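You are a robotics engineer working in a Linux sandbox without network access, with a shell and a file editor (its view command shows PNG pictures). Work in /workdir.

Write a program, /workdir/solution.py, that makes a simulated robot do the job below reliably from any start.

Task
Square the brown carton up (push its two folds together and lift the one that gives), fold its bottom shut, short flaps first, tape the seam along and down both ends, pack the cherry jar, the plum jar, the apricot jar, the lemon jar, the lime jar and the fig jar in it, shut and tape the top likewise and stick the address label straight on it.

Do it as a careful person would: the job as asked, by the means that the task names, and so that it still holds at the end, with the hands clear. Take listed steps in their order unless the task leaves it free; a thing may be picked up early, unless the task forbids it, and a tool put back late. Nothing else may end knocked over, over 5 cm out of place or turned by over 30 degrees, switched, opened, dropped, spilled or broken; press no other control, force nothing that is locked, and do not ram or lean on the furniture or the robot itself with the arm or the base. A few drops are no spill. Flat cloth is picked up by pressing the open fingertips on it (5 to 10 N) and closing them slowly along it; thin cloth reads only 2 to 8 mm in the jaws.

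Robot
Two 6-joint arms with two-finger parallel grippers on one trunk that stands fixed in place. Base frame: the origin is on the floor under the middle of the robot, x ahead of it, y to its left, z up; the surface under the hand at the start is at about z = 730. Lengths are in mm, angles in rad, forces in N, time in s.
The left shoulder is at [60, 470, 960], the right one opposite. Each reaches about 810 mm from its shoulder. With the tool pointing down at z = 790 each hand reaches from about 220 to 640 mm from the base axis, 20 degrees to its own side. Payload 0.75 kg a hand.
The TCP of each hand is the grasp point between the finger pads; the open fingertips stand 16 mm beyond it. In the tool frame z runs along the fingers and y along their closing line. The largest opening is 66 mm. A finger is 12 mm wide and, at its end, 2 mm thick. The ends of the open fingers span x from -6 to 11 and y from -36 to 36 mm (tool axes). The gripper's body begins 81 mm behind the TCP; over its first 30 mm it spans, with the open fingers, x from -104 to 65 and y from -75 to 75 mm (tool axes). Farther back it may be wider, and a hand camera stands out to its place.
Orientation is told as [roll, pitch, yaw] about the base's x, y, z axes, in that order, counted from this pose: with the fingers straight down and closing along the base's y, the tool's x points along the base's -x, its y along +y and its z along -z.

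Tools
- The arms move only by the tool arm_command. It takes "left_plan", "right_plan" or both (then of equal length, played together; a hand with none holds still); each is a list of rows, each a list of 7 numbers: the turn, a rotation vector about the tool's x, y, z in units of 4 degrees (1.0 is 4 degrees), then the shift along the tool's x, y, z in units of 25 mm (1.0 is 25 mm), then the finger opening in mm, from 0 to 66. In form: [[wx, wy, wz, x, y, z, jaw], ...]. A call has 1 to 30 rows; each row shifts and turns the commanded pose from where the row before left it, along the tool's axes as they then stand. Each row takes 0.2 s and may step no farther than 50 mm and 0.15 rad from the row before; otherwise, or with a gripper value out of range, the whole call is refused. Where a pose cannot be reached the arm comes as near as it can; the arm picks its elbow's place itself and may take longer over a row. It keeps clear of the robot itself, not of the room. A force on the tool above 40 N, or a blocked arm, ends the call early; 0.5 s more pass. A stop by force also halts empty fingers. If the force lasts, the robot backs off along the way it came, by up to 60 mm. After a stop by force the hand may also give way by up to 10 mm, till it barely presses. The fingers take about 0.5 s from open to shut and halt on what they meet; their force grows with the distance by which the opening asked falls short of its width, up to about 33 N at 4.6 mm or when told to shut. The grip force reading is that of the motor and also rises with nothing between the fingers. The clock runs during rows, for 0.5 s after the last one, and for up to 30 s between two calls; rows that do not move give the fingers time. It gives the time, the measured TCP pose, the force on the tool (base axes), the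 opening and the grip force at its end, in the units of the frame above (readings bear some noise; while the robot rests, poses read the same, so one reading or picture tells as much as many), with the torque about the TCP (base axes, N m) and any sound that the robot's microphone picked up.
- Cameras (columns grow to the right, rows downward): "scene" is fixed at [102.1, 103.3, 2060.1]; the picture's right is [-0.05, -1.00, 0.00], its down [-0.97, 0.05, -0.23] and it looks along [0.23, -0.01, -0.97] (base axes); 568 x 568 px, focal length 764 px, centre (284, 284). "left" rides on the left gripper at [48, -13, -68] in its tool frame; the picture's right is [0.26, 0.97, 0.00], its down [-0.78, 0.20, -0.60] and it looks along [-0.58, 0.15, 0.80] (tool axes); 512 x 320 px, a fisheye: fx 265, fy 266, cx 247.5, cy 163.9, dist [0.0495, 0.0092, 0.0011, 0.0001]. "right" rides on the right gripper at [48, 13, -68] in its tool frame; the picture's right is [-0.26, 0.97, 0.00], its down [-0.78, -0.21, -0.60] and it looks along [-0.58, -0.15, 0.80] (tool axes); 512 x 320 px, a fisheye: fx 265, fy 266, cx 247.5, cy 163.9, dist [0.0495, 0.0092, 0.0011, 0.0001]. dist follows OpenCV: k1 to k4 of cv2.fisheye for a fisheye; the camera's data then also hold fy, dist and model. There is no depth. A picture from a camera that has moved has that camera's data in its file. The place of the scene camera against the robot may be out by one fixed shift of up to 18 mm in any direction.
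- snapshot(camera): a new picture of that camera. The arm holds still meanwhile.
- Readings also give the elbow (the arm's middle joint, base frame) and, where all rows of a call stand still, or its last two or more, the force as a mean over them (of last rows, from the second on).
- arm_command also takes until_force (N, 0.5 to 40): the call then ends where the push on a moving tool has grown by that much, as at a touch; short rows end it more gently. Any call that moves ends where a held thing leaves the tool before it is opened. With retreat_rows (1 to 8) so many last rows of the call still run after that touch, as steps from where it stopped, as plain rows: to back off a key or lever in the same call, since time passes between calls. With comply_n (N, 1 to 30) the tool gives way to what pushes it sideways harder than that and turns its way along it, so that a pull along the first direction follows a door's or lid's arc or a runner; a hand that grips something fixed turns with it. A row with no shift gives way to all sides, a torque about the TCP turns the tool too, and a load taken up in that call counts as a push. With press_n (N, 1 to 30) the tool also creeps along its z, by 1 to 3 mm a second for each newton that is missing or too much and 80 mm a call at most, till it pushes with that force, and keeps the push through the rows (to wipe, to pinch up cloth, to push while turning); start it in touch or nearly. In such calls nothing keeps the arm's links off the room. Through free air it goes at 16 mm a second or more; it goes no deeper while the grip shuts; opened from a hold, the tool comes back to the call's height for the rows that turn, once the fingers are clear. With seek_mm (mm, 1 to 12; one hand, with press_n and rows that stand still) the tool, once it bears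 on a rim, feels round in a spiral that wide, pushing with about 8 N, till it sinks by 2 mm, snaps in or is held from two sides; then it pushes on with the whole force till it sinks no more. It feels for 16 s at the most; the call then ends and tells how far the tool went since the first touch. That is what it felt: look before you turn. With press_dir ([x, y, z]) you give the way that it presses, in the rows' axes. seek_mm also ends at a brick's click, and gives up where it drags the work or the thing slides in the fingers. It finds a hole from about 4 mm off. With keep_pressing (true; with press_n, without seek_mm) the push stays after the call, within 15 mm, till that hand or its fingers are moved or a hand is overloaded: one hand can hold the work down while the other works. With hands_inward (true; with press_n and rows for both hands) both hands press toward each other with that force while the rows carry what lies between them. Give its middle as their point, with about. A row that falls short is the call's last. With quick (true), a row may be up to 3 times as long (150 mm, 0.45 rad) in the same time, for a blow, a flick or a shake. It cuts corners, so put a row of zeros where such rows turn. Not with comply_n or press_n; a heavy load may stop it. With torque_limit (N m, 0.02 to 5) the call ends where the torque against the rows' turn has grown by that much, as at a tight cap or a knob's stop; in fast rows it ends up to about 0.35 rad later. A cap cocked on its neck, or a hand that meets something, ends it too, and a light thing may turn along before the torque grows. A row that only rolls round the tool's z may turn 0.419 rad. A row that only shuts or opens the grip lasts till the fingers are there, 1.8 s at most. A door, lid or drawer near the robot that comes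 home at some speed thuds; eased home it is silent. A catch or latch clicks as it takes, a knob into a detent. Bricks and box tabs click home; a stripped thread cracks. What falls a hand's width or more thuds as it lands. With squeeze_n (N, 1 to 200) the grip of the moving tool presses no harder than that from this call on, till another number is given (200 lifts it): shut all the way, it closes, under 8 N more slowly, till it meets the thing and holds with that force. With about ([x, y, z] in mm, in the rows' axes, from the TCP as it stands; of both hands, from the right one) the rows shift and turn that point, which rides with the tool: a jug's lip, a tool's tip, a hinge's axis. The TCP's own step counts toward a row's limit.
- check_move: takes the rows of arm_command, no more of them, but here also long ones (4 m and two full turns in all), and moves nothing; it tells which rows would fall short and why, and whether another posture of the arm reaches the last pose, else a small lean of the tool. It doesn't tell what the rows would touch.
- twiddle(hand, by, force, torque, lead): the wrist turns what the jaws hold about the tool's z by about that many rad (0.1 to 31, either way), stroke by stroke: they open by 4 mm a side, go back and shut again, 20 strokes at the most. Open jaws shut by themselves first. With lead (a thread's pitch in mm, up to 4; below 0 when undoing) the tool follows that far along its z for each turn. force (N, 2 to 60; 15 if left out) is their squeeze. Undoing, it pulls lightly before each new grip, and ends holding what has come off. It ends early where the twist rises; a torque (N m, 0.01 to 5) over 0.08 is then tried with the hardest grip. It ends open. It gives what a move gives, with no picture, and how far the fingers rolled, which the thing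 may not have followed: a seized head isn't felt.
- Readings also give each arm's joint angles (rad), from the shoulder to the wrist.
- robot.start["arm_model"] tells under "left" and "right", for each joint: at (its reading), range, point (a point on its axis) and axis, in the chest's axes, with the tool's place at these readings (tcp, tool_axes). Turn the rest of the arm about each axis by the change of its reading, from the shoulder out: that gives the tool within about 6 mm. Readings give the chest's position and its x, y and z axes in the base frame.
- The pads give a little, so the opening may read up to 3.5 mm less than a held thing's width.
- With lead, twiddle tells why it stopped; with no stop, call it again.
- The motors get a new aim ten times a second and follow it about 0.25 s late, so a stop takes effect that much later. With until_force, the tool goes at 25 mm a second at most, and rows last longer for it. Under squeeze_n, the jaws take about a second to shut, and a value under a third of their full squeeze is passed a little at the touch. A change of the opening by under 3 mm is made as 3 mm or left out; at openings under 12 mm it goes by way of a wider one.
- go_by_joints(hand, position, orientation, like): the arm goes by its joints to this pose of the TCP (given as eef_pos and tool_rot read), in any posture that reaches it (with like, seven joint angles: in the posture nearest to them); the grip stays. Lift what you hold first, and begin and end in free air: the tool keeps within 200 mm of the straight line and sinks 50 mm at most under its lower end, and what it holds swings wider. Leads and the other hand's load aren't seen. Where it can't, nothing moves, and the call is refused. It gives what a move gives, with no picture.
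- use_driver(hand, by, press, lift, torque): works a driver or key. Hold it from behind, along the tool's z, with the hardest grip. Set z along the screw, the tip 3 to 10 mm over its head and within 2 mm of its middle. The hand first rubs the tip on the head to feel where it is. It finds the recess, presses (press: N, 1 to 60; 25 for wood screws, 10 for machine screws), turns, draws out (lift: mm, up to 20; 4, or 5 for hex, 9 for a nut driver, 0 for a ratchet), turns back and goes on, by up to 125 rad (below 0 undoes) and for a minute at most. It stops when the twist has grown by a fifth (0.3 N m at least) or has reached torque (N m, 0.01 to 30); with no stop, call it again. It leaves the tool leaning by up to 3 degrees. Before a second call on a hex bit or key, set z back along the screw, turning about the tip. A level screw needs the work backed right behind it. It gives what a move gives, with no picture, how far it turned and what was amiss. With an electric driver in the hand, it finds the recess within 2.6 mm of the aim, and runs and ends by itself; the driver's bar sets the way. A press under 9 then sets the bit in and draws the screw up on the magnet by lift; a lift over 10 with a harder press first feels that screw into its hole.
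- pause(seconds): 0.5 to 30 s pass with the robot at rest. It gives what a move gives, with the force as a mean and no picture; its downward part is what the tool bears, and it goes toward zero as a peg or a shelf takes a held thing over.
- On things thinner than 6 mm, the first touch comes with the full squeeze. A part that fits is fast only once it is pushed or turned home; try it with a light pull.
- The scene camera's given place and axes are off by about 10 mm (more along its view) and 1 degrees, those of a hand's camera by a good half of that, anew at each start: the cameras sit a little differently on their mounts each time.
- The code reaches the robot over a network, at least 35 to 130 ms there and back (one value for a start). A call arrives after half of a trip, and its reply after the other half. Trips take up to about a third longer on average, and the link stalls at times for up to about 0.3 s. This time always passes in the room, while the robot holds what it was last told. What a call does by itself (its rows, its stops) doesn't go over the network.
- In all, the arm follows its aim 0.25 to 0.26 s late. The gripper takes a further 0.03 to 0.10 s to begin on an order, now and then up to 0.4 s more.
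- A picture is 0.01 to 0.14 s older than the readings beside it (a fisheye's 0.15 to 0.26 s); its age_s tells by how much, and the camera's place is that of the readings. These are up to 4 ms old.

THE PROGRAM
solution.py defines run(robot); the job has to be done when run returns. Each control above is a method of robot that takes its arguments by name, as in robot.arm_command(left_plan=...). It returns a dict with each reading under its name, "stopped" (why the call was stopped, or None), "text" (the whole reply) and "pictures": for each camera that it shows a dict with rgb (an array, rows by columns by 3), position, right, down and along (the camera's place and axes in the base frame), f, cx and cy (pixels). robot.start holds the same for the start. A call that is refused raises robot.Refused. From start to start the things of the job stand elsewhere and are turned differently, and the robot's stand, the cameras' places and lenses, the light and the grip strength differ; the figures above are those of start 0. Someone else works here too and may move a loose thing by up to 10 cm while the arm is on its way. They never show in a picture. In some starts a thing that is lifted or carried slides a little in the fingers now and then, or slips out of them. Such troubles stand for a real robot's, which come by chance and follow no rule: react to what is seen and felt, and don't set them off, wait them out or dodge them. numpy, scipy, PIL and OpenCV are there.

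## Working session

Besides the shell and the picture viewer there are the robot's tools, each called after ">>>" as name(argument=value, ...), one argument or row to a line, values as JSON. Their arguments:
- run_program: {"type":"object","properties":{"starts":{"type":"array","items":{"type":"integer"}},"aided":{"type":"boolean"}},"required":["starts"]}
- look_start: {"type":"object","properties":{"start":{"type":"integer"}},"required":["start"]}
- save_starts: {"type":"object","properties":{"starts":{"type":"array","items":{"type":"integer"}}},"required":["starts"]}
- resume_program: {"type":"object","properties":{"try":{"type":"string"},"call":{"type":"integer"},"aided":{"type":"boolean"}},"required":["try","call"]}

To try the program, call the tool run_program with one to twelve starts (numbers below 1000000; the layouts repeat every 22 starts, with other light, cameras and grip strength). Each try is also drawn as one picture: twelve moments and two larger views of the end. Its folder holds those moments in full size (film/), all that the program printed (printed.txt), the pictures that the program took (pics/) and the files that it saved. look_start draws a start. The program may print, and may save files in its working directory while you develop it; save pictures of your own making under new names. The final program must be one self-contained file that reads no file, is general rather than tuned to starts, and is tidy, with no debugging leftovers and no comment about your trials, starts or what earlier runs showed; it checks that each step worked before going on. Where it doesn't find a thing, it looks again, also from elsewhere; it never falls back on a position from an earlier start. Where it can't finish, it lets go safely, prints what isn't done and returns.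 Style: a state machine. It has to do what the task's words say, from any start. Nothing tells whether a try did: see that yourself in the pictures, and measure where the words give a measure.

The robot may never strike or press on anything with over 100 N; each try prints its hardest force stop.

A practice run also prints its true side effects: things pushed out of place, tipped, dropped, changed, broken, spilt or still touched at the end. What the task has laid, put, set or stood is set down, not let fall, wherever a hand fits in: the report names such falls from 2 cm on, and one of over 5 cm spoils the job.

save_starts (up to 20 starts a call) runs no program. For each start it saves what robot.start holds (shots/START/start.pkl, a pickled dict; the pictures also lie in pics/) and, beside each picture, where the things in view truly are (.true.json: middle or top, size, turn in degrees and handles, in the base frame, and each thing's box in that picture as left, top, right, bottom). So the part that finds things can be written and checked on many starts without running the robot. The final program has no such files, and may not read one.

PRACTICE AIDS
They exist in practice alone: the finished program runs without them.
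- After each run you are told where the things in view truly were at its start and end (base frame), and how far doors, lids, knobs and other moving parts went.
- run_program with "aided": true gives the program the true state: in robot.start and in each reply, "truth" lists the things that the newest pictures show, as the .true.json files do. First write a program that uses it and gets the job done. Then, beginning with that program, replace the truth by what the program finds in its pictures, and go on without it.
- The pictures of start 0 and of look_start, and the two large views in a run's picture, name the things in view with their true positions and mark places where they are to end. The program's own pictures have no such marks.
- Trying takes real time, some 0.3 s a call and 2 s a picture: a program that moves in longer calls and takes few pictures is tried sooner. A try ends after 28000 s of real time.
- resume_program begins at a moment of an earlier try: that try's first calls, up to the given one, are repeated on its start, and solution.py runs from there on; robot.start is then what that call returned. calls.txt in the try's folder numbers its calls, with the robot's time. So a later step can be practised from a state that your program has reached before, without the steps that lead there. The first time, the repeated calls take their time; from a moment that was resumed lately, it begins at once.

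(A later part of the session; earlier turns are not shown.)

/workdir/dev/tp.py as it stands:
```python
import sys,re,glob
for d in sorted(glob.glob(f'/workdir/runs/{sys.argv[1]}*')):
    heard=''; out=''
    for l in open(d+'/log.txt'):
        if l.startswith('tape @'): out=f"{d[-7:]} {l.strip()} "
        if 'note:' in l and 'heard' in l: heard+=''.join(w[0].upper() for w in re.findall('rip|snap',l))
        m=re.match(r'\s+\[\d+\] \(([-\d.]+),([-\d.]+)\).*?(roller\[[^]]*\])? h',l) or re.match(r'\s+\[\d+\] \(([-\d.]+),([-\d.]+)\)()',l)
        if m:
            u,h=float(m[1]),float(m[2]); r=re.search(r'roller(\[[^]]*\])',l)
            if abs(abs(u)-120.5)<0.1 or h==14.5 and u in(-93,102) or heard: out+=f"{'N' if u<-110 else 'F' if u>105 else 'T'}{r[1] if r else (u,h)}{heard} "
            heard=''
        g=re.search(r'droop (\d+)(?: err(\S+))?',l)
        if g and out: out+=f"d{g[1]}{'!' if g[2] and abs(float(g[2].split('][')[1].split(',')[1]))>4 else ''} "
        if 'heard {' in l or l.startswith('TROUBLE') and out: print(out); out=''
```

```bash
cd /workdir && cat src/e_gun.py src/e_label.py dev/harness.py
```

```text
# ---------------------------------------------------------------- the tape gun
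# Its frame is in the roller's middle: x away from the handle, y to the side of the roll, z along the roller.


def gun_grip(droop):
    """The gun's pose in the tool's axes when it hangs so far from square to the fingers."""
    return pose(-4 * Z, turn(Y, -droop) @ turn(X, 180)) @ pose([182, -32, 0])


GUN_GRASP = inv(gun_grip(35))  # slanted, so that the gun's weight can turn it but little before its handle meets the hand
GUN_BALLS = np.array([[0, 0, 0, 28], [-20, 25, 0, 28], [-106, 58, 0, 58], [-200, 32, 0, 20], [-280, 32, 0, 20]], float)


def gun_load(grip):
    return np.column_stack([apply(grip, GUN_BALLS[:, :3]), GUN_BALLS[:, 3]])


GRIP_YIELD = 2.5  # degrees for each N m
BY_WALL, ON_TOP = 120.5, 14.5  # the roller's middle when it touches an end wall or the top
# The stages of taping: the roller's place along the seam and its height, the gun's slant, and the force on the roller.
# The roller would stick at the carton's edges, so at each of them it leaves the carton and lands anew.
ROLLER_WAY = {'to near end': [(-160, 40, 95, 0, 0), (-129, -55, 95, 0, 0)],
              'near end': [(-BY_WALL, -55, 95, -6, 0), (-BY_WALL, -30, 95, -6, 0), (-BY_WALL, 0, 95, -6, 0)],
              'to top': [(-126, 14, 95, 0, 0), (-116, 30, 92, 0, 0), (-95, 24, 92, 0, 0)],
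              'first half': [(-95, ON_TOP, 92, 0, 1), (-93, ON_TOP, 92, 0, 6), (-70, ON_TOP, 92, 0, 8), (-10, ON_TOP, 86, 0, 8)],
              'second half': [(50, ON_TOP, 83, 0, 8), (102, ON_TOP, 80, 0, 8)],
              'to far end': [(112, 24, 76, 0, 0), (128, 20, 62, 0, 0), (132, 4, 46, 0, 0), (128, -10, 36, 0, 0)],
              'far end': [(BY_WALL, -12, 36, 7, 0), (BY_WALL, -35, 36, 7, 0), (BY_WALL, -60, 36, 7, 0)],
              'cut': [(BY_WALL, -58, 56, 7, 0)],
              'away': [(145, -45, 54, 0, 0), (145, 70, 54, 0, 0)]}

HANDLE = ((CORNERS * (58, 4, 9))[:, None] + 7 * BALL).reshape(-1, 3) + (-228, 32, 0)
ROLL_MIDDLE = vec(-104.5, 60.5, 0)
ROLL_FACE = ROLL_MIDDLE + 55 * CIRCLE + 23.7 * Z
ROLL = np.vstack([ROLL_FACE, ROLL_FACE * (1, 1, -1)])
GUN_LEVEL = TABLE + 29


def gun_edges(view, gun, reach):
    """Points on the gun's outlines, their outward directions, how many pixels farther out an edge lies, and how clear it is."""
    red, green, _ = np.moveaxis(view.colours, -1, 0)
    tints, redness = np.dstack([np.sqrt(view.colours), warmth(view.colours)]), np.minimum((red - green) / (red + green + 0.03), 0.3)
    offsets, beside_handle, found = np.linspace(-reach, reach, 4 * reach + 1), view.draw([apply(gun, HANDLE)]) == 0, []
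    for solid, image, free in ((ROLL, tints, beside_handle), (ROLL_FACE, tints, beside_handle), (HANDLE, redness, True)):
        points, outward = view.outline(apply(gun, solid))
        pixels = view.project(points)[:, None] + outward[:, None] * offsets[:, None]
        seen = sample(np.uint8(view.shown & free), pixels, cv2.BORDER_CONSTANT).all(1)
        slope = np.linalg.norm(np.gradient(np.atleast_3d(sample(image, pixels)), axis=1), axis=-1)
        slope = cv2.GaussianBlur(slope, (5, 3), 1.0) * np.exp(-0.5 * (offsets / reach) ** 2)
        found.append([part[seen] for part in (points, outward, offsets[slope.argmax(1)], np.minimum(slope.max(1) / 0.01, 1))])
    return map(np.concatenate, zip(*found))


def trace_gun(view, guess, doubt):
    """Fit the gun's outlines near a guess that may be off by so many mm and degrees about its grip.

    Gives its pose and the share of the outlines that lies on edges.
    """
    grip, x = pose(GUN_GRASP[:3, 3]), np.zeros(6)

    def placed(values):
        return guess @ grip @ pose(values[:3] * doubt[:3], spin(np.radians(values[3:] * doubt[3:]))) @ inv(grip)

    for reach in (20, 12, 8, 5, 4, 3):
        points, outward, miss, clear = gun_edges(view, placed(x), reach)
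        moved = [view.project(apply(placed(x + way / 100) @ inv(placed(x)), points)) for way in np.eye(6)]
        slopes, step = np.column_stack([100 * ((pixels - view.project(points)) * outward).sum(1) for pixels in moved]), np.zeros(6)
        for width in np.maximum(reach / 4 * 0.8 ** np.arange(12), 1):
            weight = clear / (1 + ((miss - slopes @ step) / width) ** 2) ** 2 / width ** 2 / 10
            step = np.linalg.solve(slopes.T * weight @ slopes + np.eye(6), slopes.T * weight @ miss - x)
        x = x + step
    return placed(x), np.sum(clear * (np.abs(miss - slopes @ step) < 1.5)) / max(len(miss), 40)


def held_gun(picture, hand, grips):
    """The gun's pose in the axes of the hand, whose own picture shows it near one of these; or None."""
    view = View(picture, apply(hand @ grips[0], [-175, 32, 16]), 75, 0.4)
    gun, share = max((trace_gun(view, hand @ grip, vec(6, 2, 5, 1, 8, 3)) for grip in grips), key=lambda fit: fit[1])
    return inv(hand) @ gun if share > 0.68 else None


def spot_gun(picture):
    """The pose of the gun where it lies on the table, or None: an orange ring with a red middle, and a red handle."""
    step = 4.0
    colours, shown, points = plan_view(picture, (150, -300), (800, 900), GUN_LEVEL + 20, step)
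    red, green, blue = np.moveaxis(colours, -1, 0)
    hue, warm = (green - blue) / (np.abs(red - blue) + 0.01), shown & (warmth(colours) > 0.2)
    is_red, is_orange = (np.float32(warm & mask) for mask in (hue < 0.22, (hue > 0.26) & (hue < 0.8)))
    radius = step * np.hypot(*np.mgrid[-14:15, -14:15])
    hub, ring = (mask / np.float32(mask.sum()) for mask in (radius < 35, (radius > 41) & (radius < 54)))
    score = np.minimum(cv2.filter2D(is_red, -1, hub), cv2.filter2D(is_orange, -1, ring))
    middle, line = points[np.unravel_index(score.argmax(), score.shape)], np.linspace((-290, 32, 0), (-170, 32, 0), 20)
    poses = [pose(middle - 20 * Z, turn(Z, yaw)) @ pose(-ROLL_MIDDLE) for yaw in range(0, 360, 3)]
    reds = sample(cv2.blur(is_red, (5, 5)), np.array([(apply(T, line) - points[0, 0])[:, 1::-1] / step for T in poses])).mean(1)
    if score.max() < 0.45 or reds.max() < 0.4:
        return None
    guess = poses[reds.argmax()]
    gun, share = trace_gun(View(picture, apply(guess, [-170, 45, 0]), 170, 0.9), guess, vec(10, 10, 2, 0.3, 0.3, 4))
    return gun if share > 0.5 else None


# ---------------------------------------------------------------- the label
# Its frame is in its middle, x from the end that overhangs the feeder to the other one.

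LABEL_HALF, LABEL_LEVEL = vec(57, 38), TABLE + 75


def feeder_blocks(label):
    """The feeder, and the end of the label that stands out from it."""
    return [Block(label @ pose([24, 0, -38]), [60, 61, 38]), Block(label, [*LABEL_HALF, 1])]


LABEL_TILT, LABEL_PINCH = 22, vec(-40, 0, 0)


def label_holds(side):
    """Poses, in the label's frame, in which a hand pinches the free end from its own side."""
    return [tip(LABEL_PINCH, turn(Y, LABEL_TILT) @ turn(Z, -SIDE[side] * swing) @ aim(X, up * Z)) for swing in (30, 15, 45, 60, 75, 0) for up in (1, -1)]


def peel_path(label, hold):
    before = backed(hold, 35)
    return [label @ T for T in (shifted(before, 70 * Z), before, hold, shifted(hold, vec(-8, 0, 25)), shifted(hold, vec(0, 0, 110)))]


def lay_path(place, hold):
    """The far end of the label meets the carton first; the hand comes down about that end, and draws out."""
    arc = [about(LABEL_HALF[0] * X, Y, a) @ about(LABEL_PINCH, Y, -a) @ hold for a in (40, 22, 12, 4)]
    return [place @ T for T in (*arc, shifted(arc[-1], vec(-45, 0, 10)))]


def spot_label(picture):
    """The label's pose on its feeder, or None: a pale oblong with a dark frame round three of its sides."""
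    step, reach = 3.0, 29
    colours, shown, points = plan_view(picture, (360, -400), (840, 320), LABEL_LEVEL, step)
    light = np.where(shown, np.clip(colours.min(2), 0.4, 1.3), 0.8).astype(np.float32)
    grid = np.stack(np.meshgrid(*[np.arange(-reach, reach + 1) * step] * 2, [0], indexing='ij'), -1)[:, :, 0]
    best = 0.5, None
    for yaw in range(-48, 49, 4):
        a, b, _ = np.moveaxis(grid @ turn(Z, yaw), -1, 0)
        inside = (np.abs(a) < LABEL_HALF[0] - 1) & (np.abs(b) < LABEL_HALF[1] - 1) & (a > -20)
        frame = (-20 < a) & (a < 78) & (np.abs(b) < 56) & ((a > LABEL_HALF[0] + 1) | (np.abs(b) > LABEL_HALF[1] + 1))
        score = cv2.filter2D(light, -1, (inside / inside.sum() - frame / frame.sum()).astype(np.float32))
        if score.max() > best[0]:
            best = score.max(), pose(points[np.unravel_index(score.argmax(), score.shape)], turn(Z, yaw))
    traced = None if best[1] is None else trace_label(picture, best[1])
    return best[1] if traced is None else traced


def trace_label(picture, label):
    """Fit the label's edges near a guess of its pose. Gives its pose, or None if too little of them shows."""
    light = balanced(picture).min(2)
    spots = [(a, b) for a in np.linspace(-50, 50, 15) for b in (-38, 38)] + [(a, b) for a in (-57, 57) for b in np.linspace(-32, 32, 11)]
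    spots = np.array([(a, b, 0) for a, b in spots])
    outward = np.sign(spots) * (np.abs(spots) == (*LABEL_HALF, 1))
    terms = np.column_stack([outward[:, :2], np.cross(spots, outward)[:, 2]])
    for reach in (12, 6, 4):
        offsets = np.linspace(-reach, reach, 41)
        pixels = picture.project(apply(label, spots[:, None] + outward[:, None] * offsets[:, None]))
        profile = cv2.GaussianBlur(sample(light, pixels), (5, 1), 1.2)
        fall = np.gradient(np.maximum.accumulate(profile[:, ::-1], axis=1), axis=1)[:, ::-1]
        peak = np.maximum(fall - 0.6 * fall.max(1, keepdims=True), 1e-9)
        edge, seen = peak @ offsets / peak.sum(1), picture.shows(pixels[:, 20]) & (np.ptp(profile, axis=1) > 0.12)
        weight = seen.astype(float)
        for _ in range(8):
            fit = np.linalg.solve(terms.T * weight @ terms + np.diag([0.01, 0.01, 10]), terms.T * weight @ edge)
            miss = edge - terms @ fit
            weight = seen / (1 + (miss / 1.0) ** 2)
        label = label @ pose([*fit[:2], 0], roll_z(fit[2]))
    good = seen & (np.abs(miss) < 2)
    return label if good[:30].sum() > 14 and good[30:].sum() > 6 else None


# ---- dev only
import pickle, sys, types, base64, traceback, time as _time
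SLOW = 200
np.set_printoptions(precision=2, suppress=True, linewidth=170)
DRY = False
import builtins
def _log(*a):
    if DRY: return builtins.print(*a)
    with open('log.txt', 'a') as f: builtins.print(*a, file=f)
_M = types.ModuleType('sol'); sys.modules['sol'] = _M; _mod = Rig.__module__
for _n, _c in list(globals().items()):
    if isinstance(_c, type) and _c.__module__ == _mod and _n[0] != '_' and _n not in dir(__import__('builtins')): _c.__module__ = 'sol'; setattr(_M, _n, _c)
_call = Rig.call
def _logged(self, name, **a):
    self.n = getattr(self, 'n', 0) + 1
    w0 = _time.time(); t0 = getattr(self, 'time', 0); r = _call(self, name, **a); self.wall = _time.time() - w0
    if not DRY and name != 'snapshot' and self.wall > 6 + 6 * (r.get('time', t0) - t0):
        _log(f"  SLOW #{self.n} {self.wall:.0f} s for {r.get('time', t0) - t0:.1f}"); self.slow = getattr(self, 'slow', 0) + self.wall
        if self.slow > SLOW: raise _Stop
    if 'truth' in r: self.truth = {t['name'].replace('brown carton ', ''): t for t in r['truth']}; self.recent = {**(getattr(self, 'recent', {}) if name == 'snapshot' else {}), **self.truth}
    if 'time' in r: self.time = r['time']
    if 'left_force' in r: self.F = {s: r[s + '_force'] for s in SIDE}
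    odd = [l[:150] for l in r['text'].split('\n') if l and not l.startswith(('left_', 'right_', 'chest', 'time', 'left joints allow', 'right joints allow', 'hardest press', 'stops so far'))]
    if odd and name not in ('snapshot', 'go_by_joints'): _log('  note:', odd)
    if name == 'arm_command' and not DRY:
        for s in SIDE:
            if s + '_plan' in a:
                m = self[s]; q = nearest_posture(s, m.sent, m.angles)
                if q is not None: _log(f"     #{self.n} {s[0]} n{len(a[s + '_plan'])} lag{_ints((m.sent - m.told)[:3, 3])} {apart(m.sent, m.told)[1]:.0f}d dq{np.round(np.degrees(q - m.angles), 1).tolist()} F{_ints(r[s + '_force'])} g{m.gap:.1f}".replace(', ', ','))
    return r
Rig.call = _logged
_pic = Rig.picture
def _picture(self, camera):
    p = _pic(self, camera)
    if not DRY:
        pickle.dump(dict(pic=p.__dict__.copy(), truth=getattr(self, 'truth', None), q={s: self[s].q for s in SIDE}, state=getattr(self, 'state', None), fix=getattr(self, 'fix', None),
                         expect=getattr(self, 'expected', None)), open(f'p_{self.n:03d}_{camera}.pkl', 'wb'))
    return p
Rig.picture = _picture
def _ints(v): return np.round(v).astype(int).tolist()
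def true_tube(g):
    t = g.truth; th = getattr(g, 'th', 90.0 if getattr(g, 'expected', 'S')[0] != 'Lying' else g.expected[1][3])
    for k in ('left wall', 'right wall'):
        if k in t: th = t[k]['now']
    if 'back wall' in t: th = 180 - t['back wall']['now']
    g.th = th; d = vec(-cos(th), sin(th), 0) * 75; u = 105 * X
    P = {'back wall': d, 'left wall': u, 'right wall': -u}
    for e, s in (('bottom', -1), ('top', 1)):
        P[f'front {e} flap'] = -d + Z * 56 * s; P[f'back {e} flap'] = d + Z * 56 * s
        P[f'left {e} flap'] = u + Z * 52 * s; P[f'right {e} flap'] = -u + Z * 52 * s
    A = [p for k, p in P.items() if k in t]; B = [t[k]['pivot'] if 'flap' in k else t[k]['centre'] for k in P if k in t]
    if 'inside' in t: A.append(-d + vec(0, 75, -50)); B.append(t['inside']['top'])
    if len(A) < 3: return None
    A = np.array(A); B = np.array(B, float); U, _, V = np.linalg.svd((B - B.mean(0)).T @ (A - A.mean(0)))
    R = U @ np.diag([1, 1, np.linalg.det(U @ V)]) @ V
    return g.fix @ pose(B.mean(0) - R @ A.mean(0), R), th, P
def true_carton(g, guess):
    r = true_tube(g)
    if r is None: return guess
    C, th, P = r
    if abs(C[2, 2]) < 0.7:
        p = apply(C, P['front top flap'] * (1, 1, 0)); L = Lying(p[0], p[1], heading(C[:3, 2]), th); L.tilt = C[2, :3]
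        return L
    end = 'top' if C[2, 2] > 0 else 'bottom'; ref = guess.yaw if isinstance(guess, Standing) else 40
    yaw = ref + wrap(heading(C[:3, 0]) - ref, 180); flaps = list(guess.flaps) if isinstance(guess, Standing) else [0] * 4
    for k, p in P.items():
        if end in k and k in g.truth: flaps[round((heading(C[:3, :3] @ (p * (1, 1, 0))) - yaw) / 90) % 4] = g.truth[k]['now']
    S = Standing(*C[:2, 3], yaw, wrap(heading(C[:3, :3] @ P['back wall']) - yaw - 90, 180), *flaps, rim=guess.rim if isinstance(guess, Standing) else C[2, 3] + 56); S.tilt = vec(*C[2, :2], C[2, 3] + 56)
    return S
def _show(c): return f"{type(c).__name__[0]}{_ints(c.values)}" + (f" t{np.round(c.tilt, 2).tolist()}" if hasattr(c, 'tilt') else '')
def _err(T, G):
    if T is None or G is None: return ' err ?'
    E = inv(T) @ G; return f" err{np.round(E[:3, 3], 1).tolist()}{np.round(np.degrees(rotvec(E[:3, :3])), 1).tolist()}"
def true_label(g):
    t = g.truth.get('address label')
    return None if not t else g.fix @ pose(t['centre'], turn(Z, t['yaw'] + 90))
def _note(self, tag, T=None):
    if DRY: return
    g = self.rig; t = f"  [{getattr(g, 'time', 0):.0f}] {tag}"; aided = hasattr(g, 'fix')
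    if tag.startswith('agreement'): self.said = tag[10:]; return
    if tag == 'gun': return _log((t + (f" {_ints(T[:3, 3])} {heading(T[:3, 0]):.0f}" if T is not None else ' none') + (_err(true_gun(g, np.eye(3)), T) if aided else '')).replace(', ', ','))
    if tag == 'grip':
        A = forward('left', g['left'].q)
        if T is not None: t += f" {_ints(T[:3, 3])} droop {-math.degrees(rotvec(T[:3, :3] @ turn(X, 180))[1]):.0f}" + (_err(true_gun(g, (A @ T)[:3, :3]), A @ T) if aided else '')
        return _log(t.replace(', ', ','))
    if tag.startswith('label'):
        if aided and T is None and true_label(g) is not None: L = inv(true_carton(g, self.carton).T) @ true_label(g); t += f" true {_ints(L[:3, 3])} {heading(L[:3, 0]):.0f} {g.truth['address label']}"
        return _log((t + (_err(true_label(g), T) if aided and T is not None else '')).replace(', ', ','))
    for s in SIDE:
        m = g[s]; A = m.at
        if np.abs(m.goal - PARK).max() > 0.06: t += f" {s[0].upper()} e{_ints(A[:3,3]-m.aimed[:3,3])} {apart(A,m.aimed)[1]:.0f}d F{_ints(g.F[s])} g{m.gap:.0f}"
    if aided and self.carton is not None: t += ' ' + _show(true_carton(g, self.carton))
    if aided and self.gun_home is not None and 'red tape gun' in g.truth:
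        B = inv(true_carton(g, self.carton).T) @ true_gun(g, g['left'].at[:3, :3] @ self.gun_grip[:3, :3]); t += f" roller{_ints(B[:3, 3])} h{math.degrees(math.atan2(-B[2, 0], -B[0, 0])):.0f} ax{_ints(57 * B[[0, 2], 2])}"
    _log(t.replace(', ', ','))
Job.note = _note
_expect = Job.expect
def _expect2(self, c): _expect(self, c); self.rig.expected = (type(c).__name__, c.values, getattr(c, 'rim', None))
Job.expect = _expect2
_look = Job.look
def _shadow_look(self, expected, *hinges):
    g = self.rig; self.said = '?'; trouble = pictures = None; n0 = getattr(g, 'n', 0)
    if DRY:
        self.expect(expected); g.peek(middle_of(expected)); g.park(); return []
    if hasattr(g, 'truth') and not hasattr(g, 'fix'):
        d = np.array([self.jars[k] - g.first[k + ' jar']['centre'] for k in self.jars if k + ' jar' in g.first]); g.fix = pose([*np.median(d, 0)[:2], 0]); _log('  fix', g.fix[:2, 3], 'spread', d[:, :2].std(0))
    try: pictures = _look(self, expected, *hinges)
    except Trouble as e:
        if self.said == '?': raise
        trouble = e
    t = f"  [{g.time:.0f}] look {n0}-{g.n} {self.said} {_show(self.carton)}"
    if hasattr(g, 'fix'):
        keep = g.truth; g.truth = g.recent; true = true_carton(g, self.carton); g.truth = keep
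        if true is not self.carton:
            same = type(true) is type(self.carton); e = self.carton.values - true.values if same else None
            t += f" err{np.round(e, 1).tolist()}" if same else ' TRUE ' + _show(true)
            if SHADOW and (trouble or not same or np.abs(e[:3]).max() > 6 or np.abs(e[3:]).max() > 10): self.expect(true); t += ' SUBST'; trouble = None; pictures = pictures or []
    _log(t.replace(', ', ','))
    if trouble: raise trouble
    return pictures
Job.look = _shadow_look
def _dump(job, state):
    g = job.rig; keep = g.robot, g.reading; g.robot = g.reading = None
    sc = job.scene; job.scene = None; pickle.dump((job, state), open(f'ck_{g.n:03d}_{state}.pkl', 'wb')); g.robot, g.reading = keep; job.scene = sc
class _Stop(Exception): pass
_step = Job.step
def _step2(self, state):
    global RESUMED
    g = self.rig
    if RESUMED:
        state, RESUMED = RESUMED, None; self.visits.clear(); self.tries = 0
        if state in ('make_room', 'pack', 'draw_near'): self.glance()
    if STOP and state == STOP.split(':')[0] and (':' not in STOP or self.seams == int(STOP[-1])) or state == 'recover' and sum(n for (s, _), n in self.visits.items() if s == 'recover') > TROUBLES: raise _Stop
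    if not DRY and hasattr(g, 'n'): _dump(self, state)
    g.state = state; _log(f"{state} @{getattr(g, 'n', 0)}")
    try: return _step(self, state)
    except (Trouble, ValueError) as e:
        _log('TROUBLE', state, str(e)[:150], [f.lineno for f in traceback.extract_tb(sys.exc_info()[2])][2:]); self.note('at')
        if not DRY: g.picture('scene')
        raise
Job.step = _step2
RESUMED = None
def run(robot):
    global RESUMED
    if RESUME:
        job, state = pickle.loads(base64.b64decode(RESUME)); job.rig.robot = robot; job.rig.reading = robot.start; RESUMED = FIRST or state
        for a in job.rig.arms.values(): a.read(robot.start)
    else: job = Job(robot)
    if 'truth' in robot.start and not RESUME: job.rig.first = {t['name']: t for t in robot.start['truth']}
    try: job.work()
    except _Stop: print('stopped', job.rig.state)
def true_gun(g, guess):
    t = g.truth.get('red tape gun')
    if not t: return None
    c = np.array(t['centre']); h = np.array(t['handles'][0]); yaw = math.radians(t['yaw'])
    def res(w):
        R = guess @ spin(w)
        return [*(R @ vec(-93.4, -18.3, 0) - (h - c)), 100 * (math.acos(np.clip(R[2, 2], -1, 1)) - math.radians(t['tilt'])), 100 * (R[1, 0] * math.cos(yaw) - R[0, 0] * math.sin(yaw)), *(w * (300 if len(g.loads['left']) else 0.5, 0.5, 0.5))]
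    R = guess @ spin(least_squares(res, np.full(3, 1e-3)).x)
    return g.fix @ pose(c + R @ vec(141.5, -50.5, 0), R)
_travel = Traveller.travel
def _tr(self, jaw=None, **goals):
    _travel(self, jaw, **goals)
    for s in goals:
        if np.abs(self[s].q - self[s].goal).max() > 0.1: _log('  OFF', s, self[s].q, self[s].goal)
Traveller.travel = _tr
```

```bash
cd /workdir && cat src/b_jars.py && cat dev/mk.py dev/dryall.sh dev/dry_stubs.py dev/scan.py; cat dev/l1.py | head -50
```

```text
# ---------------------------------------------------------------- finding the jars

JARS = ('cherry', 'plum', 'apricot', 'lemon', 'lime', 'fig')
LID_COLOURS = {'cherry': (0.72, 0.13, 0.16), 'plum': (0.40, 0.20, 0.55), 'apricot': (0.95, 0.48, 0.14),
               'lemon': (0.92, 0.78, 0.16), 'lime': (0.30, 0.58, 0.20), 'fig': (0.40, 0.25, 0.19)}
JAR_RADIUS, LID_RADIUS, JAR_HEIGHT = 24.0, 23.0, 46.0
LID_LEVEL = TABLE + JAR_HEIGHT


def balanced(picture):
    """The picture with the table's colour made 1, 1, 1."""
    if not hasattr(picture, 'white'):
        rgb = picture.rgb[::4, ::4].reshape(-1, 3).astype(float) + 1
        pale = rgb[rgb.min(1) > 0.72 * rgb.max(1)]
        pale = pale if len(pale) > 100 else rgb
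        picture.white = np.median(pale[pale.sum(1) >= np.percentile(pale.sum(1), 70)], axis=0)
    return (picture.rgb / picture.white).astype(np.float32)


def plan_view(picture, low, high, z, step):
    """The picture as it lies on a level: its colours, where it shows anything, and the points."""
    xs, ys = np.meshgrid(np.arange(low[0], high[0], step), np.arange(low[1], high[1], step), indexing='ij')
    points = np.stack([xs, ys, np.full(xs.shape, z)], -1)
    pixels = picture.project(points)
    sight = points - picture.T[:3, 3]
    steep = -sight[..., 2] > 0.42 * np.linalg.norm(sight, axis=-1)
    return sample(balanced(picture), pixels), picture.shows(pixels) & steep, points


def lid_candidates(picture, low, high, z):
    """Places where an even, coloured disc of a lid's size stands out from all that is round it."""
    step = 2.0
    colours, shown, points = plan_view(picture, low, high, z, step)
    image = np.log(cv2.GaussianBlur(colours, (0, 0), 0.8) + 0.08)
    disc = cv2.circle(np.zeros((19, 19), np.float32), (9, 9), 9, 1.0, -1)
    disc /= disc.sum()
    mean = cv2.filter2D(image, -1, disc)
    spread = np.sqrt(np.maximum(cv2.filter2D(image * image, -1, disc) - mean * mean, 0).sum(-1))
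    contrast = [np.linalg.norm(np.roll(image, np.round(14 * level(a)[:2]).astype(int), (0, 1)) - mean, axis=-1)
                for a in range(0, 360, 20)]
    score = np.percentile(contrast, 15, axis=0) / (spread + 0.04) * shown * (np.ptp(mean, axis=-1) > 0.06)
    peaks = (score == cv2.dilate(score, np.ones((15, 15), np.uint8))) & (score > 1.0)
    return points[peaks][np.argsort(-score[peaks])[:14]]


def trace_lid(picture, centre):
    """Fit the lid's rim near a guess; its near half may not show against the jar. Gives its middle and its colour, or None."""
    image = balanced(picture)
    angles = np.radians(np.arange(0, 360, 9))
    ways = np.stack([np.cos(angles), np.sin(angles), 0 * angles], -1)
    terms = np.stack([np.cos(angles), np.sin(angles), 1 + 0 * angles, np.cos(2 * angles), np.sin(2 * angles)], -1)
    radii, far = np.arange(12, 34, 0.5), ways @ unit(centre - picture.T[:3, 3]) > -0.1
    for _ in range(3):
        pixels = picture.project(centre + ways[:, None] * radii[:, None])
        profile = sample(image, pixels)
        inner = sum(np.roll(profile[:, :8].mean(1, keepdims=True), k, 0) for k in (-1, 0, 1)) / 3
        change = np.linalg.norm(profile - inner, axis=-1) / (np.linalg.norm(inner, axis=-1) + 1e-3)
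        slope = cv2.GaussianBlur(np.gradient(change, axis=1), (7, 1), 1.0)
        onset = radii[np.argmax(slope / (0.12 + change) * np.exp(-0.5 * ((radii - LID_RADIUS) / 7) ** 2), axis=1), None]
        slope = np.where(np.abs(radii - onset - 1) <= 3, slope, 0)
        peak = np.maximum(slope - 0.6 * slope.max(1, keepdims=True), 1e-9)
        rim = peak @ radii / peak.sum(1) - LID_RADIUS
        seen = picture.shows(pixels[:, 24]) & (slope.max(1) > 0.006)
        weight = trust = seen * np.minimum(slope.max(1) / 0.03, 1)
        for _ in range(6):
            normal = terms.T * weight @ terms + np.diag([0.01, 0.01, 0.5, 3, 3])
            fit = np.linalg.solve(normal, terms.T * weight @ rim)
            miss = rim - terms @ fit
            weight = trust / (1 + (miss / 0.8) ** 2)
        centre = centre + vec(fit[0], fit[1], 0)
    good = seen & (np.abs(miss) < 1.3)
    if max(good.mean(), good[far].mean() - 0.1) > 0.72 and abs(fit[2]) < 3.5 and np.hypot(*fit[:2]) < 2:
        return centre, np.median(profile[:, :6].reshape(-1, 3), axis=0)
    return None


def lid_misfit(colour, name):
    """How badly a colour fits that of a jar's lid, in any light and under any glare; under 1 it fits."""
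    parts = np.column_stack([LID_COLOURS[name], np.ones(3)])
    light, glare = np.clip(np.linalg.lstsq(parts, colour, rcond=None)[0], (0.15, -0.05), (1.5, 0.75))
    miss = np.linalg.norm(parts @ (light, glare) - colour) / (np.ptp(colour) + 0.1) + 0.06 * abs(math.log(light))
    return miss / 0.27 if np.ptp(colour) > 0.04 else 9.0


def lid_name(colour):
    return min(JARS, key=lambda name: lid_misfit(colour, name))


def find_lids(picture, low=(170, -380), high=(760, 480), z=LID_LEVEL):
    """The lids that a picture shows, as (middle, colour)."""
    found = []
    for guess in lid_candidates(picture, low, high, z):
        lid = trace_lid(picture, guess)
        if lid and lid_misfit(lid[1], lid_name(lid[1])) < 1 and all(np.linalg.norm(lid[0] - other) > 20 for other, _ in found):
            found.append(lid)
    return found


def bare_spots(picture):
    """Places on the table, at the level of a lid, where the picture shows room for a jar."""
    colours, shown, points = plan_view(picture, (190, -350), (700, 430), TABLE, 5.0)
    bare = shown & (colours.min(2) > 0.5) & (np.ptp(colours, axis=2) < 0.14)
    room = cv2.distanceTransform(np.pad(bare, 1).astype(np.uint8), cv2.DIST_L2, 5)[1:-1, 1:-1] * 5
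    return points[::3, ::3][room[::3, ::3] > 44] + JAR_HEIGHT * Z


# ---------------------------------------------------------------- calibration

JOINT_DOUBT = np.radians([1.5, 0.5, 0.7, 4.0, 0.7, 5.0])
MOUNT_DOUBT = vec(5, 5, 12, 0.008, 0.008, 0.008)
SCENE_DOUBT = vec(14, 14, 24, 0.016, 0.016, 0.016)
FINGER_CORNERS = {'left': np.array([[8, -35, 16], [8, 32.5, 16]]), 'right': np.array([[8, -32.5, 16], [8, 35, 16]])}


def finger_corners(pictures):
    """The pixels of the open fingers' far corners. The fingers are what stays dark in all of a hand's pictures."""
    light = np.max([balanced(picture).max(2) for picture in pictures], axis=0)
    light = cv2.resize(cv2.GaussianBlur(light, (0, 0), 0.7), None, fx=4, fy=4, interpolation=cv2.INTER_LINEAR)
    dark = cv2.morphologyEx((light < 0.6 * np.median(light[:600, 700:1300])).astype(np.uint8), cv2.MORPH_OPEN, np.ones((3, 3)))
    _, parts = cv2.connectedComponents(dark)
    corners = []
    for root, outward in ((parts[720:, 40:360], vec(0.6, -0.8)), (parts[720:, 1680:2000], vec(-0.6, -0.8))):
        if not root.any():
            raise Trouble('the fingers do not show in the hand camera')
        pixels = (np.argwhere(parts == np.bincount(root[root > 0]).argmax())[:, ::-1] + 0.5) / 4 - 0.5
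        reach = pixels @ outward
        corners.append(pixels[reach > reach.max() - 1.5].mean(0))
    return np.array(corners)


def adjust(rig, sightings, corners, jars, noise):
    """Fit the joints' offsets, the cameras' mounts and the jars' places to (picture, jar, pixel) sightings."""
    names = list(jars)
    pictures = list(dict.fromkeys(picture for picture, _, _ in sightings))
    doubt = np.concatenate([JOINT_DOUBT, MOUNT_DOUBT] * 2 + [SCENE_DOUBT, np.full(2 * len(names), 60.0)])

    def misses(x):
        v = x * doubt
        for arm, part in zip(rig.arms.values(), v[:24].reshape(2, 12)):
            arm.offset, arm.mount = part[:6], pose(part[6:9], spin(part[9:]))
        rig.scene_shift = pose(v[24:27], spin(v[27:30]))
        for picture in pictures:
            rig.place(picture)
        places = {name: jars[name] + (*shift, 0) for name, shift in zip(names, v[30:].reshape(-1, 2))}
        miss = [picture.project(places[name]) - pixel for picture, name, pixel in sightings]
        for picture, pixels in corners:
            side = picture.camera
            miss += list((picture.project(FINGER_CORNERS[side], MOUNT[side] @ rig[side].mount) - pixels) / 5)
        return np.array(miss), places

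    def residuals(x, scale):
        miss = misses(x)[0] / scale
        size = np.linalg.norm(miss, axis=1, keepdims=True) + 1e-9
        return np.concatenate([(miss * np.sqrt(4 * np.log1p(size ** 2 / 4)) / size).ravel(), x])

    x = np.zeros(len(doubt))
    for scale in (8 * noise, 3 * noise, noise):
        x = least_squares(residuals, x, args=(scale,), max_nfev=15, ftol=1e-4).x
    miss, places = misses(x)
    return places, np.linalg.norm(miss, axis=1)


def calibrate(rig, pictures):
    """Learn the errors of both arms and of all cameras from the lids in many pictures. Gives the jars' places."""
    seen = [(picture, lid_name(colour), middle) for picture in pictures for middle, colour in find_lids(picture)]
    jars = {name: np.median([middle for _, other, middle in seen if other == name], axis=0)
            for name in JARS if sum(other == name for _, other, _ in seen) >= 2}
    if len(jars) < 4:
        raise Trouble('too few jars in view to calibrate the arms')
    by_hand = [[picture for picture in pictures if picture.camera == side] for side in SIDE]
    corners = [(views[0], finger_corners(views)) for views in by_hand]
    jars, _ = adjust(rig, [(p, name, p.project(middle)) for p, name, middle in seen if name in jars], corners, jars, 1.0)
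    for picture in pictures:
        rig.place(picture)
    lids = [(picture, name, trace_lid(picture, jars[name])) for picture in pictures for name in jars]
    sightings = [(picture, name, picture.project(lid[0])) for picture, name, lid in lids if lid]
    jars, miss = adjust(rig, sightings, corners, jars, 0.6)
    for side in SIDE:
        if sum(m < 1.5 and picture.camera == side for m, (picture, _, _) in zip(miss, sightings)) < 10:
            raise Trouble(f'too few sightings to calibrate the {side} arm')
    return jars
"""mk.py [from=RUN:state[:k]] [first=state] [stop=state] [quiet] [see] [extra files] -> solution.py"""
import sys, glob, base64, os, py_compile
os.chdir('/workdir'); o = dict(a.split('=') for a in sys.argv[1:] if '=' in a); extra = [a for a in sys.argv[1:] if a.endswith('.py')]
src = ''.join(open(f).read() for f in sorted(glob.glob('src/[a-y]_*.py')))
resume = None
if 'from' in o:
    run, state, *k = o['from'].split(':'); d = sorted(glob.glob(f'runs/{run}*'))[-1]
    f = sorted(glob.glob(f'{d}/ck_*_{state}.pkl'))[int(k[0]) if k else 0]; resume = base64.b64encode(open(f, 'rb').read()).decode()
    n = int(os.path.basename(f).split('_')[1]); print('resume', os.path.basename(d), n, open(d + '/calls.txt').read().split('\n')[n - 1])
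src += f"\nRESUME = {resume!r}\nFIRST = {o.get('first')!r}\nSTOP = {o.get('stop')!r}\nTROUBLES = {o.get('troubles', 99)}\nSHADOW = {'shadow' in sys.argv}\n"
src += open('dev/harness.py').read() + ''.join(open(f).read() for f in extra)
if 'final' in sys.argv: src = ''.join(l for f in sorted(glob.glob('src/[a-y]_*.py')) for l in open(f) if 'self.note(' not in l)
open('solution.py', 'w').write(src); py_compile.compile('solution.py', doraise=True)
cd /workdir; cp solution.py /tmp/dry_solution.py
(for s in 0 1 2 3 4 5 6 7 8 9 10; do timeout 150 python3 dev/dry.py $s 2>&1 | tail -3; done > /tmp/d1.txt) &
(for s in 11 12 13 14 15 16 17 18 19 20 21; do timeout 150 python3 dev/dry.py $s 2>&1 | tail -3; done > /tmp/d2.txt) &
wait; cat /tmp/d1.txt /tmp/d2.txt
def bare_spots(picture):
    self = JOB; lo = {21: -125, 3: -225, 14: -225}.get(st, -275); out = []; B = feeder_blocks(self.label)
    for x in range(260, 610, 15):
        for y in range(lo, 400, 15):
            p = vec(x, y, LID_LEVEL)
            if min(b.distance(p) for b in B) > 44 and self.carton.block().distance(vec(x, y, 735)) > 44: out.append(p)
    return out
def spot_label(picture):
    t = true_things(st).get('address label', {'centre': [600, -100, 805], 'yaw': -90}); return None if G.state == 'lay_label' else pose(t['centre'], turn(Z, t['yaw'] + 90))
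def trace_label(picture, label): return label
def spot_carton(picture, guess): return Lying(*DRY_FLAT)
def spot_gun(picture): return pose([550, 459, 755])
def held_gun(*a): return gun_grip(44)
Job.spot_jar = lambda self, picture, name: self.jars.get(name, vec(560, -200, LID_LEVEL))
Rig.picture = lambda self, camera: None
_grip = Rig.grip
def _g(self, side, jaw, hold=0):
    _grip(self, side, (47 if self.state in ('make_room', 'pack', 'draw_near') else 22 if self.state == 'fetch_gun' else 2) if jaw == 0 else jaw, hold)
Rig.grip = _g
Rig.touch_down = lambda self, *sides, reach=0: [6] * len(sides)
_spans = iter(range(10 ** 6, 0, -20)); Folds.span = lambda self, rig: next(_spans)
_roll = Job.roll
def _r(self, *a): _roll(self, *a); return 3, 0
Job.roll = _r
_sj = Job.set_jar
def _sj2(self, side, path, jaw):
    R.moves = getattr(R, 'moves', 0) + 1; _sj(self, side, path, jaw)
Job.set_jar = _sj2
exec(open('/workdir/dev/env.py').read())
class Done(Exception): pass
def scan(fn, carton):
    """eases of all begin() calls in fn"""
    log = []
    def begin(jaw=None, **choices):
        out = []
        for side, paths in choices.items():
            e = [(rig.ease(side, q, p), k, j) for k, p in enumerate(paths) for j, q in enumerate(postures(side, p[0]))] or [(-1, 0, 0)]
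            v, k, j = max(e, key=lambda t: t[0] - 0.05 * t[2]); log.append(f'{side[0]}{v:.2f}' + ('f' if j else '')); out.append(paths[k])
        return out
    rig.begin = begin
    for n in ('move', 'grip', 'park', 'settle'): setattr(rig, n, lambda *a, **k: None)
    job.look = job.note = job.feel_gun = lambda *a, **k: None
    job.carton = carton
    job.expect = lambda c: None
    fn(); return ' '.join(log)
def tape_ease(carton, droops=(37, 43)):
    job.carton = carton; out = []
    for d in droops:
        job.gun_grip = gun_grip(d); rig.loads['left'] = gun_load(job.gun_grip); path = [job.roller(s)[0] for part in ROLLER_WAY.values() for s in part]
        out.append(max([rig.ease('left', q, path) for q in postures('left', path[0])] + [-1]))
    rig.loads['left'] = ()
    return ' '.join(f'{v:.2f}' for v in out)
def why(side, q, path):
    w = {}
    for A, B in zip(path[:1] + path, path):
        for T in between(A, B, steps(A, B, 40, 8)):
            last, q = q, nearest_posture(side, T, q)
            if q is None: return 'far'
            points, radii = arm_balls(side, q, rig.loads[side])
            d = {f'q{i}': min(q[i] - RANGE[i, 0], RANGE[i, 1] - q[i]) for i in range(6)}
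            d['elbow'] = (60 + math.sin(q[0]) * math.sin(q[1] + ELBOW_BEND) * UPPER_ARM) / 100 if side == 'left' and q[0] > 0 else 1
            d['bend'] = 2 * wrist_bend(last, q)[0] - 0.1
            for k, b in zip(('stand', 'leaflet'), ROOM[1:]): d[k] = 0.1 + np.min(b.distance(points) - radii) / 100
            for k, v in d.items(): w[k] = min(w.get(k, 9), v)
    return ' '.join(f'{k}={v:.2f}' for k, v in w.items() if v < 0.3)

def _lp(self, side): return pose(self.carton.middle[:3, 3] * (1, 1, 0) + (TABLE + 8) * Z + (10, -60, 0), turn(Z, 36))
Job.label_place = _lp
Lying.parts = [Block(pose([0, 0, 0]), [1, 1, 1])]
def _lay_path(place, hold):
    arc = [about(LABEL_HALF[0] * X, Y, a) @ about(LABEL_PINCH, Y, -a) @ hold for a in (50, 40, 30, 24)]
    return [place @ T for T in (*arc, shifted(arc[-1], vec(-45, 0, 10)))]
lay_path = _lay_path
Job.square = lambda self: 'fetch_label'
def _lay(self):
    rig, (side, hold) = self.rig, self.label_hand
    variant = int(abs(rig.robot.start['left_eef_pos'][0])) % 2
    _log('variant', variant)
    def tell(tag):
        rig.call('pause', seconds=0.5); w = rig.wall; rig.picture('scene'); _log(tag, f'wall {w:.1f}', rig.truth.get('address label'))
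    place = self.label_place(side)
    rig.park(other(side))
    path, = rig.begin(**{side: [lay_path(place, hold)]})
    tell('above')
    rig.move(**{side: path[1:-1]}, mm=8, hold=1)
    tell('laid')
    if variant: self.press_label(other(side), place, (48, 35)); tell('pressed')
    rig.grip(side, 14, hold=1); tell('opened')
    for t in (0.3, 0.6, 1): rig.move(**{side: blend(path[-2], path[-1], t)}, mm=8); tell('out')
    rig.move(**{side: shifted(path[-1], 60 * Z)}, mm=20); tell('up')
    rig.park(side); tell('parked')
    for spots in ((48,), (28, 8), (-12, -32), (-50,)): self.press_label(other(side), place, spots); tell(str(spots))
    rig.picture(other(side))
    return 'done'
Job.lay_label = _lay
```

```bash
cd /workdir && ls runs | tail -20; grep -h "left the\|held thing" runs/096*/log.txt | cut -c1-420 | head -12; grep -h TROUBLE runs/096*/log.txt | cut -c1-200; python3 dev/tp.py 096 | cut -c1-330 | head -40
```

```text
091_start14
091_start3
091_start7
091_start9
092_start7
093_start7
094_start7
095_start7
096_start0
096_start1
096_start12
096_start14
096_start17
096_start3
096_start7
096_start9
097_start0
097_start17
097_start3
097_start4
  note: ['stopped in row 1 (right hand): the held thing left the tool; the commanded pose is now the measured one']
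TROUBLE make_room a move was cut short: stopped in row 1 (right hand): the held thing left the tool; the commanded pose is now the measured one [1596, 1589, 1576, 868, 2292, 863, 851, 408]
  note: ['stopped in row 16 (left hand): the held thing left the tool; the commanded pose is now the measured one']
TROUBLE fetch_gun a move was cut short: stopped in row 16 (left hand): the held thing left the tool; the commanded pose is now the measured one [1867, 384, 408]
  note: ['stopped in row 6 (right hand): the held thing left the tool; the commanded pose is now the measured one']
TROUBLE fold_over a move was cut short: stopped in row 6 (right hand): the held thing left the tool; the commanded pose is now the measured one [1777, 384, 408]
  note: ['stopped in row 5 (right hand): the held thing left the tool; the commanded pose is now the measured one']
TROUBLE fold_over a move was cut short: stopped in row 5 (right hand): the held thing left the tool; the commanded pose is now the measured one [1777, 384, 408]
  note: ['stopped in row 6 (right hand): the held thing left the tool; the commanded pose is now the measured one']
TROUBLE fold_over a move was cut short: stopped in row 6 (right hand): the held thing left the tool; the commanded pose is now the measured one [1777, 384, 408]
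  note: ['stopped in row 5 (right hand): the held thing left the tool; the commanded pose is now the measured one']
TROUBLE fold_over a move was cut short: stopped in row 5 (right hand): the held thing left the tool; the commanded pose is now the measured one [1777, 384, 408]
TROUBLE make_room a move was cut short: stopped in row 1 (right hand): the held thing left the tool; the commanded pose is now the measured one [1596, 1589, 1576, 868, 2292, 863, 851, 408]
TROUBLE square the carton does not give [1636, 1670]
TROUBLE fetch_gun a move was cut short: stopped in row 16 (left hand): the held thing left the tool; the commanded pose is now the measured one [1867, 384, 408]
TROUBLE fold_short the left hand has no way to work at [488. 109. 946.] [1753, 1744, 867, 808]
TROUBLE fold_over a move was cut short: stopped in row 6 (right hand): the held thing left the tool; the commanded pose is now the measured one [1777, 384, 408]
TROUBLE fold_over a move was cut short: stopped in row 5 (right hand): the held thing left the tool; the commanded pose is now the measured one [1777, 384, 408]
TROUBLE fold_over a move was cut short: stopped in row 6 (right hand): the held thing left the tool; the commanded pose is now the measured one [1777, 384, 408]
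TROUBLE fold_over a move was cut short: stopped in row 5 (right hand): the held thing left the tool; the commanded pose is now the measured one [1777, 384, 408]
TROUBLE fold_over a move was cut short: stopped in row 1 (right hand): the held thing left the tool; the commanded pose is now the measured one [1779, 384, 408]
TROUBLE fold_over a move was cut short: stopped in row 6 (right hand): the held thing left the tool; the commanded pose is now the measured one [1777, 384, 408]
TROUBLE fold_over the right hand has no way to work at [474. -35. 946.] [1789, 867, 808]
TROUBLE fold_over the right hand has no way to work at [479. -27. 946.] [1789, 867, 808]
TROUBLE stand the left hand has no way to work at [532. 303. 908.] [1687, 867, 808]
TROUBLE stand the left fingers have shut on nothing [1689, 1703]
TROUBLE make_room the cherry jar is not in the hand [1596, 1589, 1575, 1542]
TROUBLE make_room the cherry jar is not in the hand [1596, 1589, 1575, 1542]
TROUBLE lay_label arm_command was refused: the controller broke the call off; the robot may have moved [2114, 875, 2292, 863, 851, 404, 2148, 339]
TROUBLE recover the left hand cannot reach [406.  14. 957.] [1386, 894, 378]
TROUBLE recover the left hand cannot reach [406.  15. 948.] [1386, 894, 378]
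TROUBLE recover the left hand cannot reach [406.  13. 939.] [1386, 894, 378]
TROUBLE stand the left hand has no way to work at [509. 329. 908.] [1687, 867, 808]
TROUBLE stand the left hand has no way to work at [509. 329. 908.] [1687, 867, 808]
TROUBLE stand the left hand has no way to work at [509. 329. 908.] [1687, 867, 808]
TROUBLE stand the left hand has no way to work at [509. 329. 908.] [1687, 867, 808]
TROUBLE fetch_gun a move was cut short: stopped in row 17 (left hand): the force on the tool passed its limit at 40 N (the readings are from after the stop); the comman [1863, 384, 408]
TROUBLE fetch_gun the tape gun does not show in the hand [1868, 1877]
TROUBLE fetch_gun a move was cut short: stopped in row 5 (left hand): the held thing left the tool; the commanded pose is now the measured one [1867, 384, 408]
_start0 tape @423 d37 N[-120,10,-62] N[-119,8,-37]R N[-120,7,-7]R d39 T[-88,4,14]R T[-68,3,14]R T[-4,1,14]RR T[61,-3,14]RR T[118,-5,6]R d39 F[122,-6,-16]R F[122,-6,-35]R F[123,-6,-61]R F[126,-5,-58]S 
_start1 tape @262 d57! N[-119,50,-44] N[-119,46,-19] N[-108,43,15] d45 T[-95,2,14]R T[-75,4,13]R T[-11,1,14]RR T[52,0,14]RR T[112,3,9]RR d45 F[122,-4,-16]R F[121,-6,-34]R F[122,-6,-60]R F[127,-9,-53]S 
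_start1 tape @347 d40 N[-122,9,-57]R N[-120,7,-34] N[-119,5,-3]R d43 T[-91,7,15]R T[-71,8,14]R T[-8,6,14]RR T[53,6,14]RR T[113,10,9]R d43 F[121,4,-16]R F[120,2,-31]R F[121,1,-57]R F[126,2,-56]S 
start12 tape @293 d52 N[-119,1,-49]R N[-120,-2,-26]R N[-112,-2,9]R d52 T[-92,0,14]R T[-71,-1,14]R T[-8,0,14]RR T[54,0,14]RR T[121,5,3]R d53 F[122,0,-21]R F[123,-4,-34] F[121,-3,-61]R F[126,-4,-55] F[153,-2,-46]S 
start17 tape @249 d44 N[-118,3,-55]R N[-120,2,-35]R N[-119,1,-4] N[-127,0,10]R d45 T[-112,5,8]R T[-19,6,15]R T[48,12,14]RR T[101,11,15]RR d41 F[122,2,-16]R F[123,3,-34]R F[121,1,-59]R F[126,2,-53]S 
start17 tape @672 d36 N[-119,3,-59]RSR N[-121,1,-39]SR N[-119,1,-9]R d40 T[-91,3,12]R T[-9,4,12]RR T[53,9,12]RR T[114,11,6]RR d40 F[121,1,-13]R F[123,2,-39]R F[121,1,-62]RSR F[126,2,-59]S 
_start7 tape @253 d52 N[-121,-3,-54] N[-119,-1,-33]R N[-119,-4,2] d51 T[-92,-6,14]SR T[-35,-4,14]RR T[58,-2,14]RRR T[115,-1,8]R d52 F[123,-2,-25] F[122,-2,-46] F[121,-3,-68]R F[128,-8,-60] F[161,-1,61]S 
_start7 tape @332 d52 N[-119,-1,-52]R N[-119,-1,-31] N[-118,-1,1] d52 T[-94,0,14]SR T[-76,-2,14]R T[-9,1,14]RR T[52,1,15]RR T[114,3,8]RR d53 F[123,3,-11]R F[121,2,-33] F[122,2,-59]R F[125,-1,-54]S 
_start7 tape @439 d52 N[-119,1,-58] N[-119,1,-37] N[-120,-2,-6] d52 T[-94,1,15]R T[-94,1,14] T[-74,0,14]R T[-8,2,14]RR T[54,7,15]RR T[113,5,8]RR d52 F[122,7,-19]R F[120,5,-41]R F[122,6,-66] F[128,4,-59] F[163,10,61]S 
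_start9 tape @317 d53 N[-120,-8,-54] N[-120,-10,-29]R N[-118,-10,1] d53 T[-92,-5,14]SR T[-7,-5,14]RR T[59,-2,14]RR T[115,0,7]RR d53 F[120,-1,-12] F[121,-4,-32] F[122,-3,-58] F[128,-3,-55]S 
_start9 tape @436 d55 N[-118,6,-58] N[-118,3,-34]R N[-119,3,1]R d55 T[-91,5,14]R T[-73,4,14]R T[-9,4,14]RR T[56,6,14]RR T[114,6,8]RR d56 F[121,4,-15] F[121,2,-38] F[122,3,-63] F[129,1,-59] F[163,5,-53]S 
```

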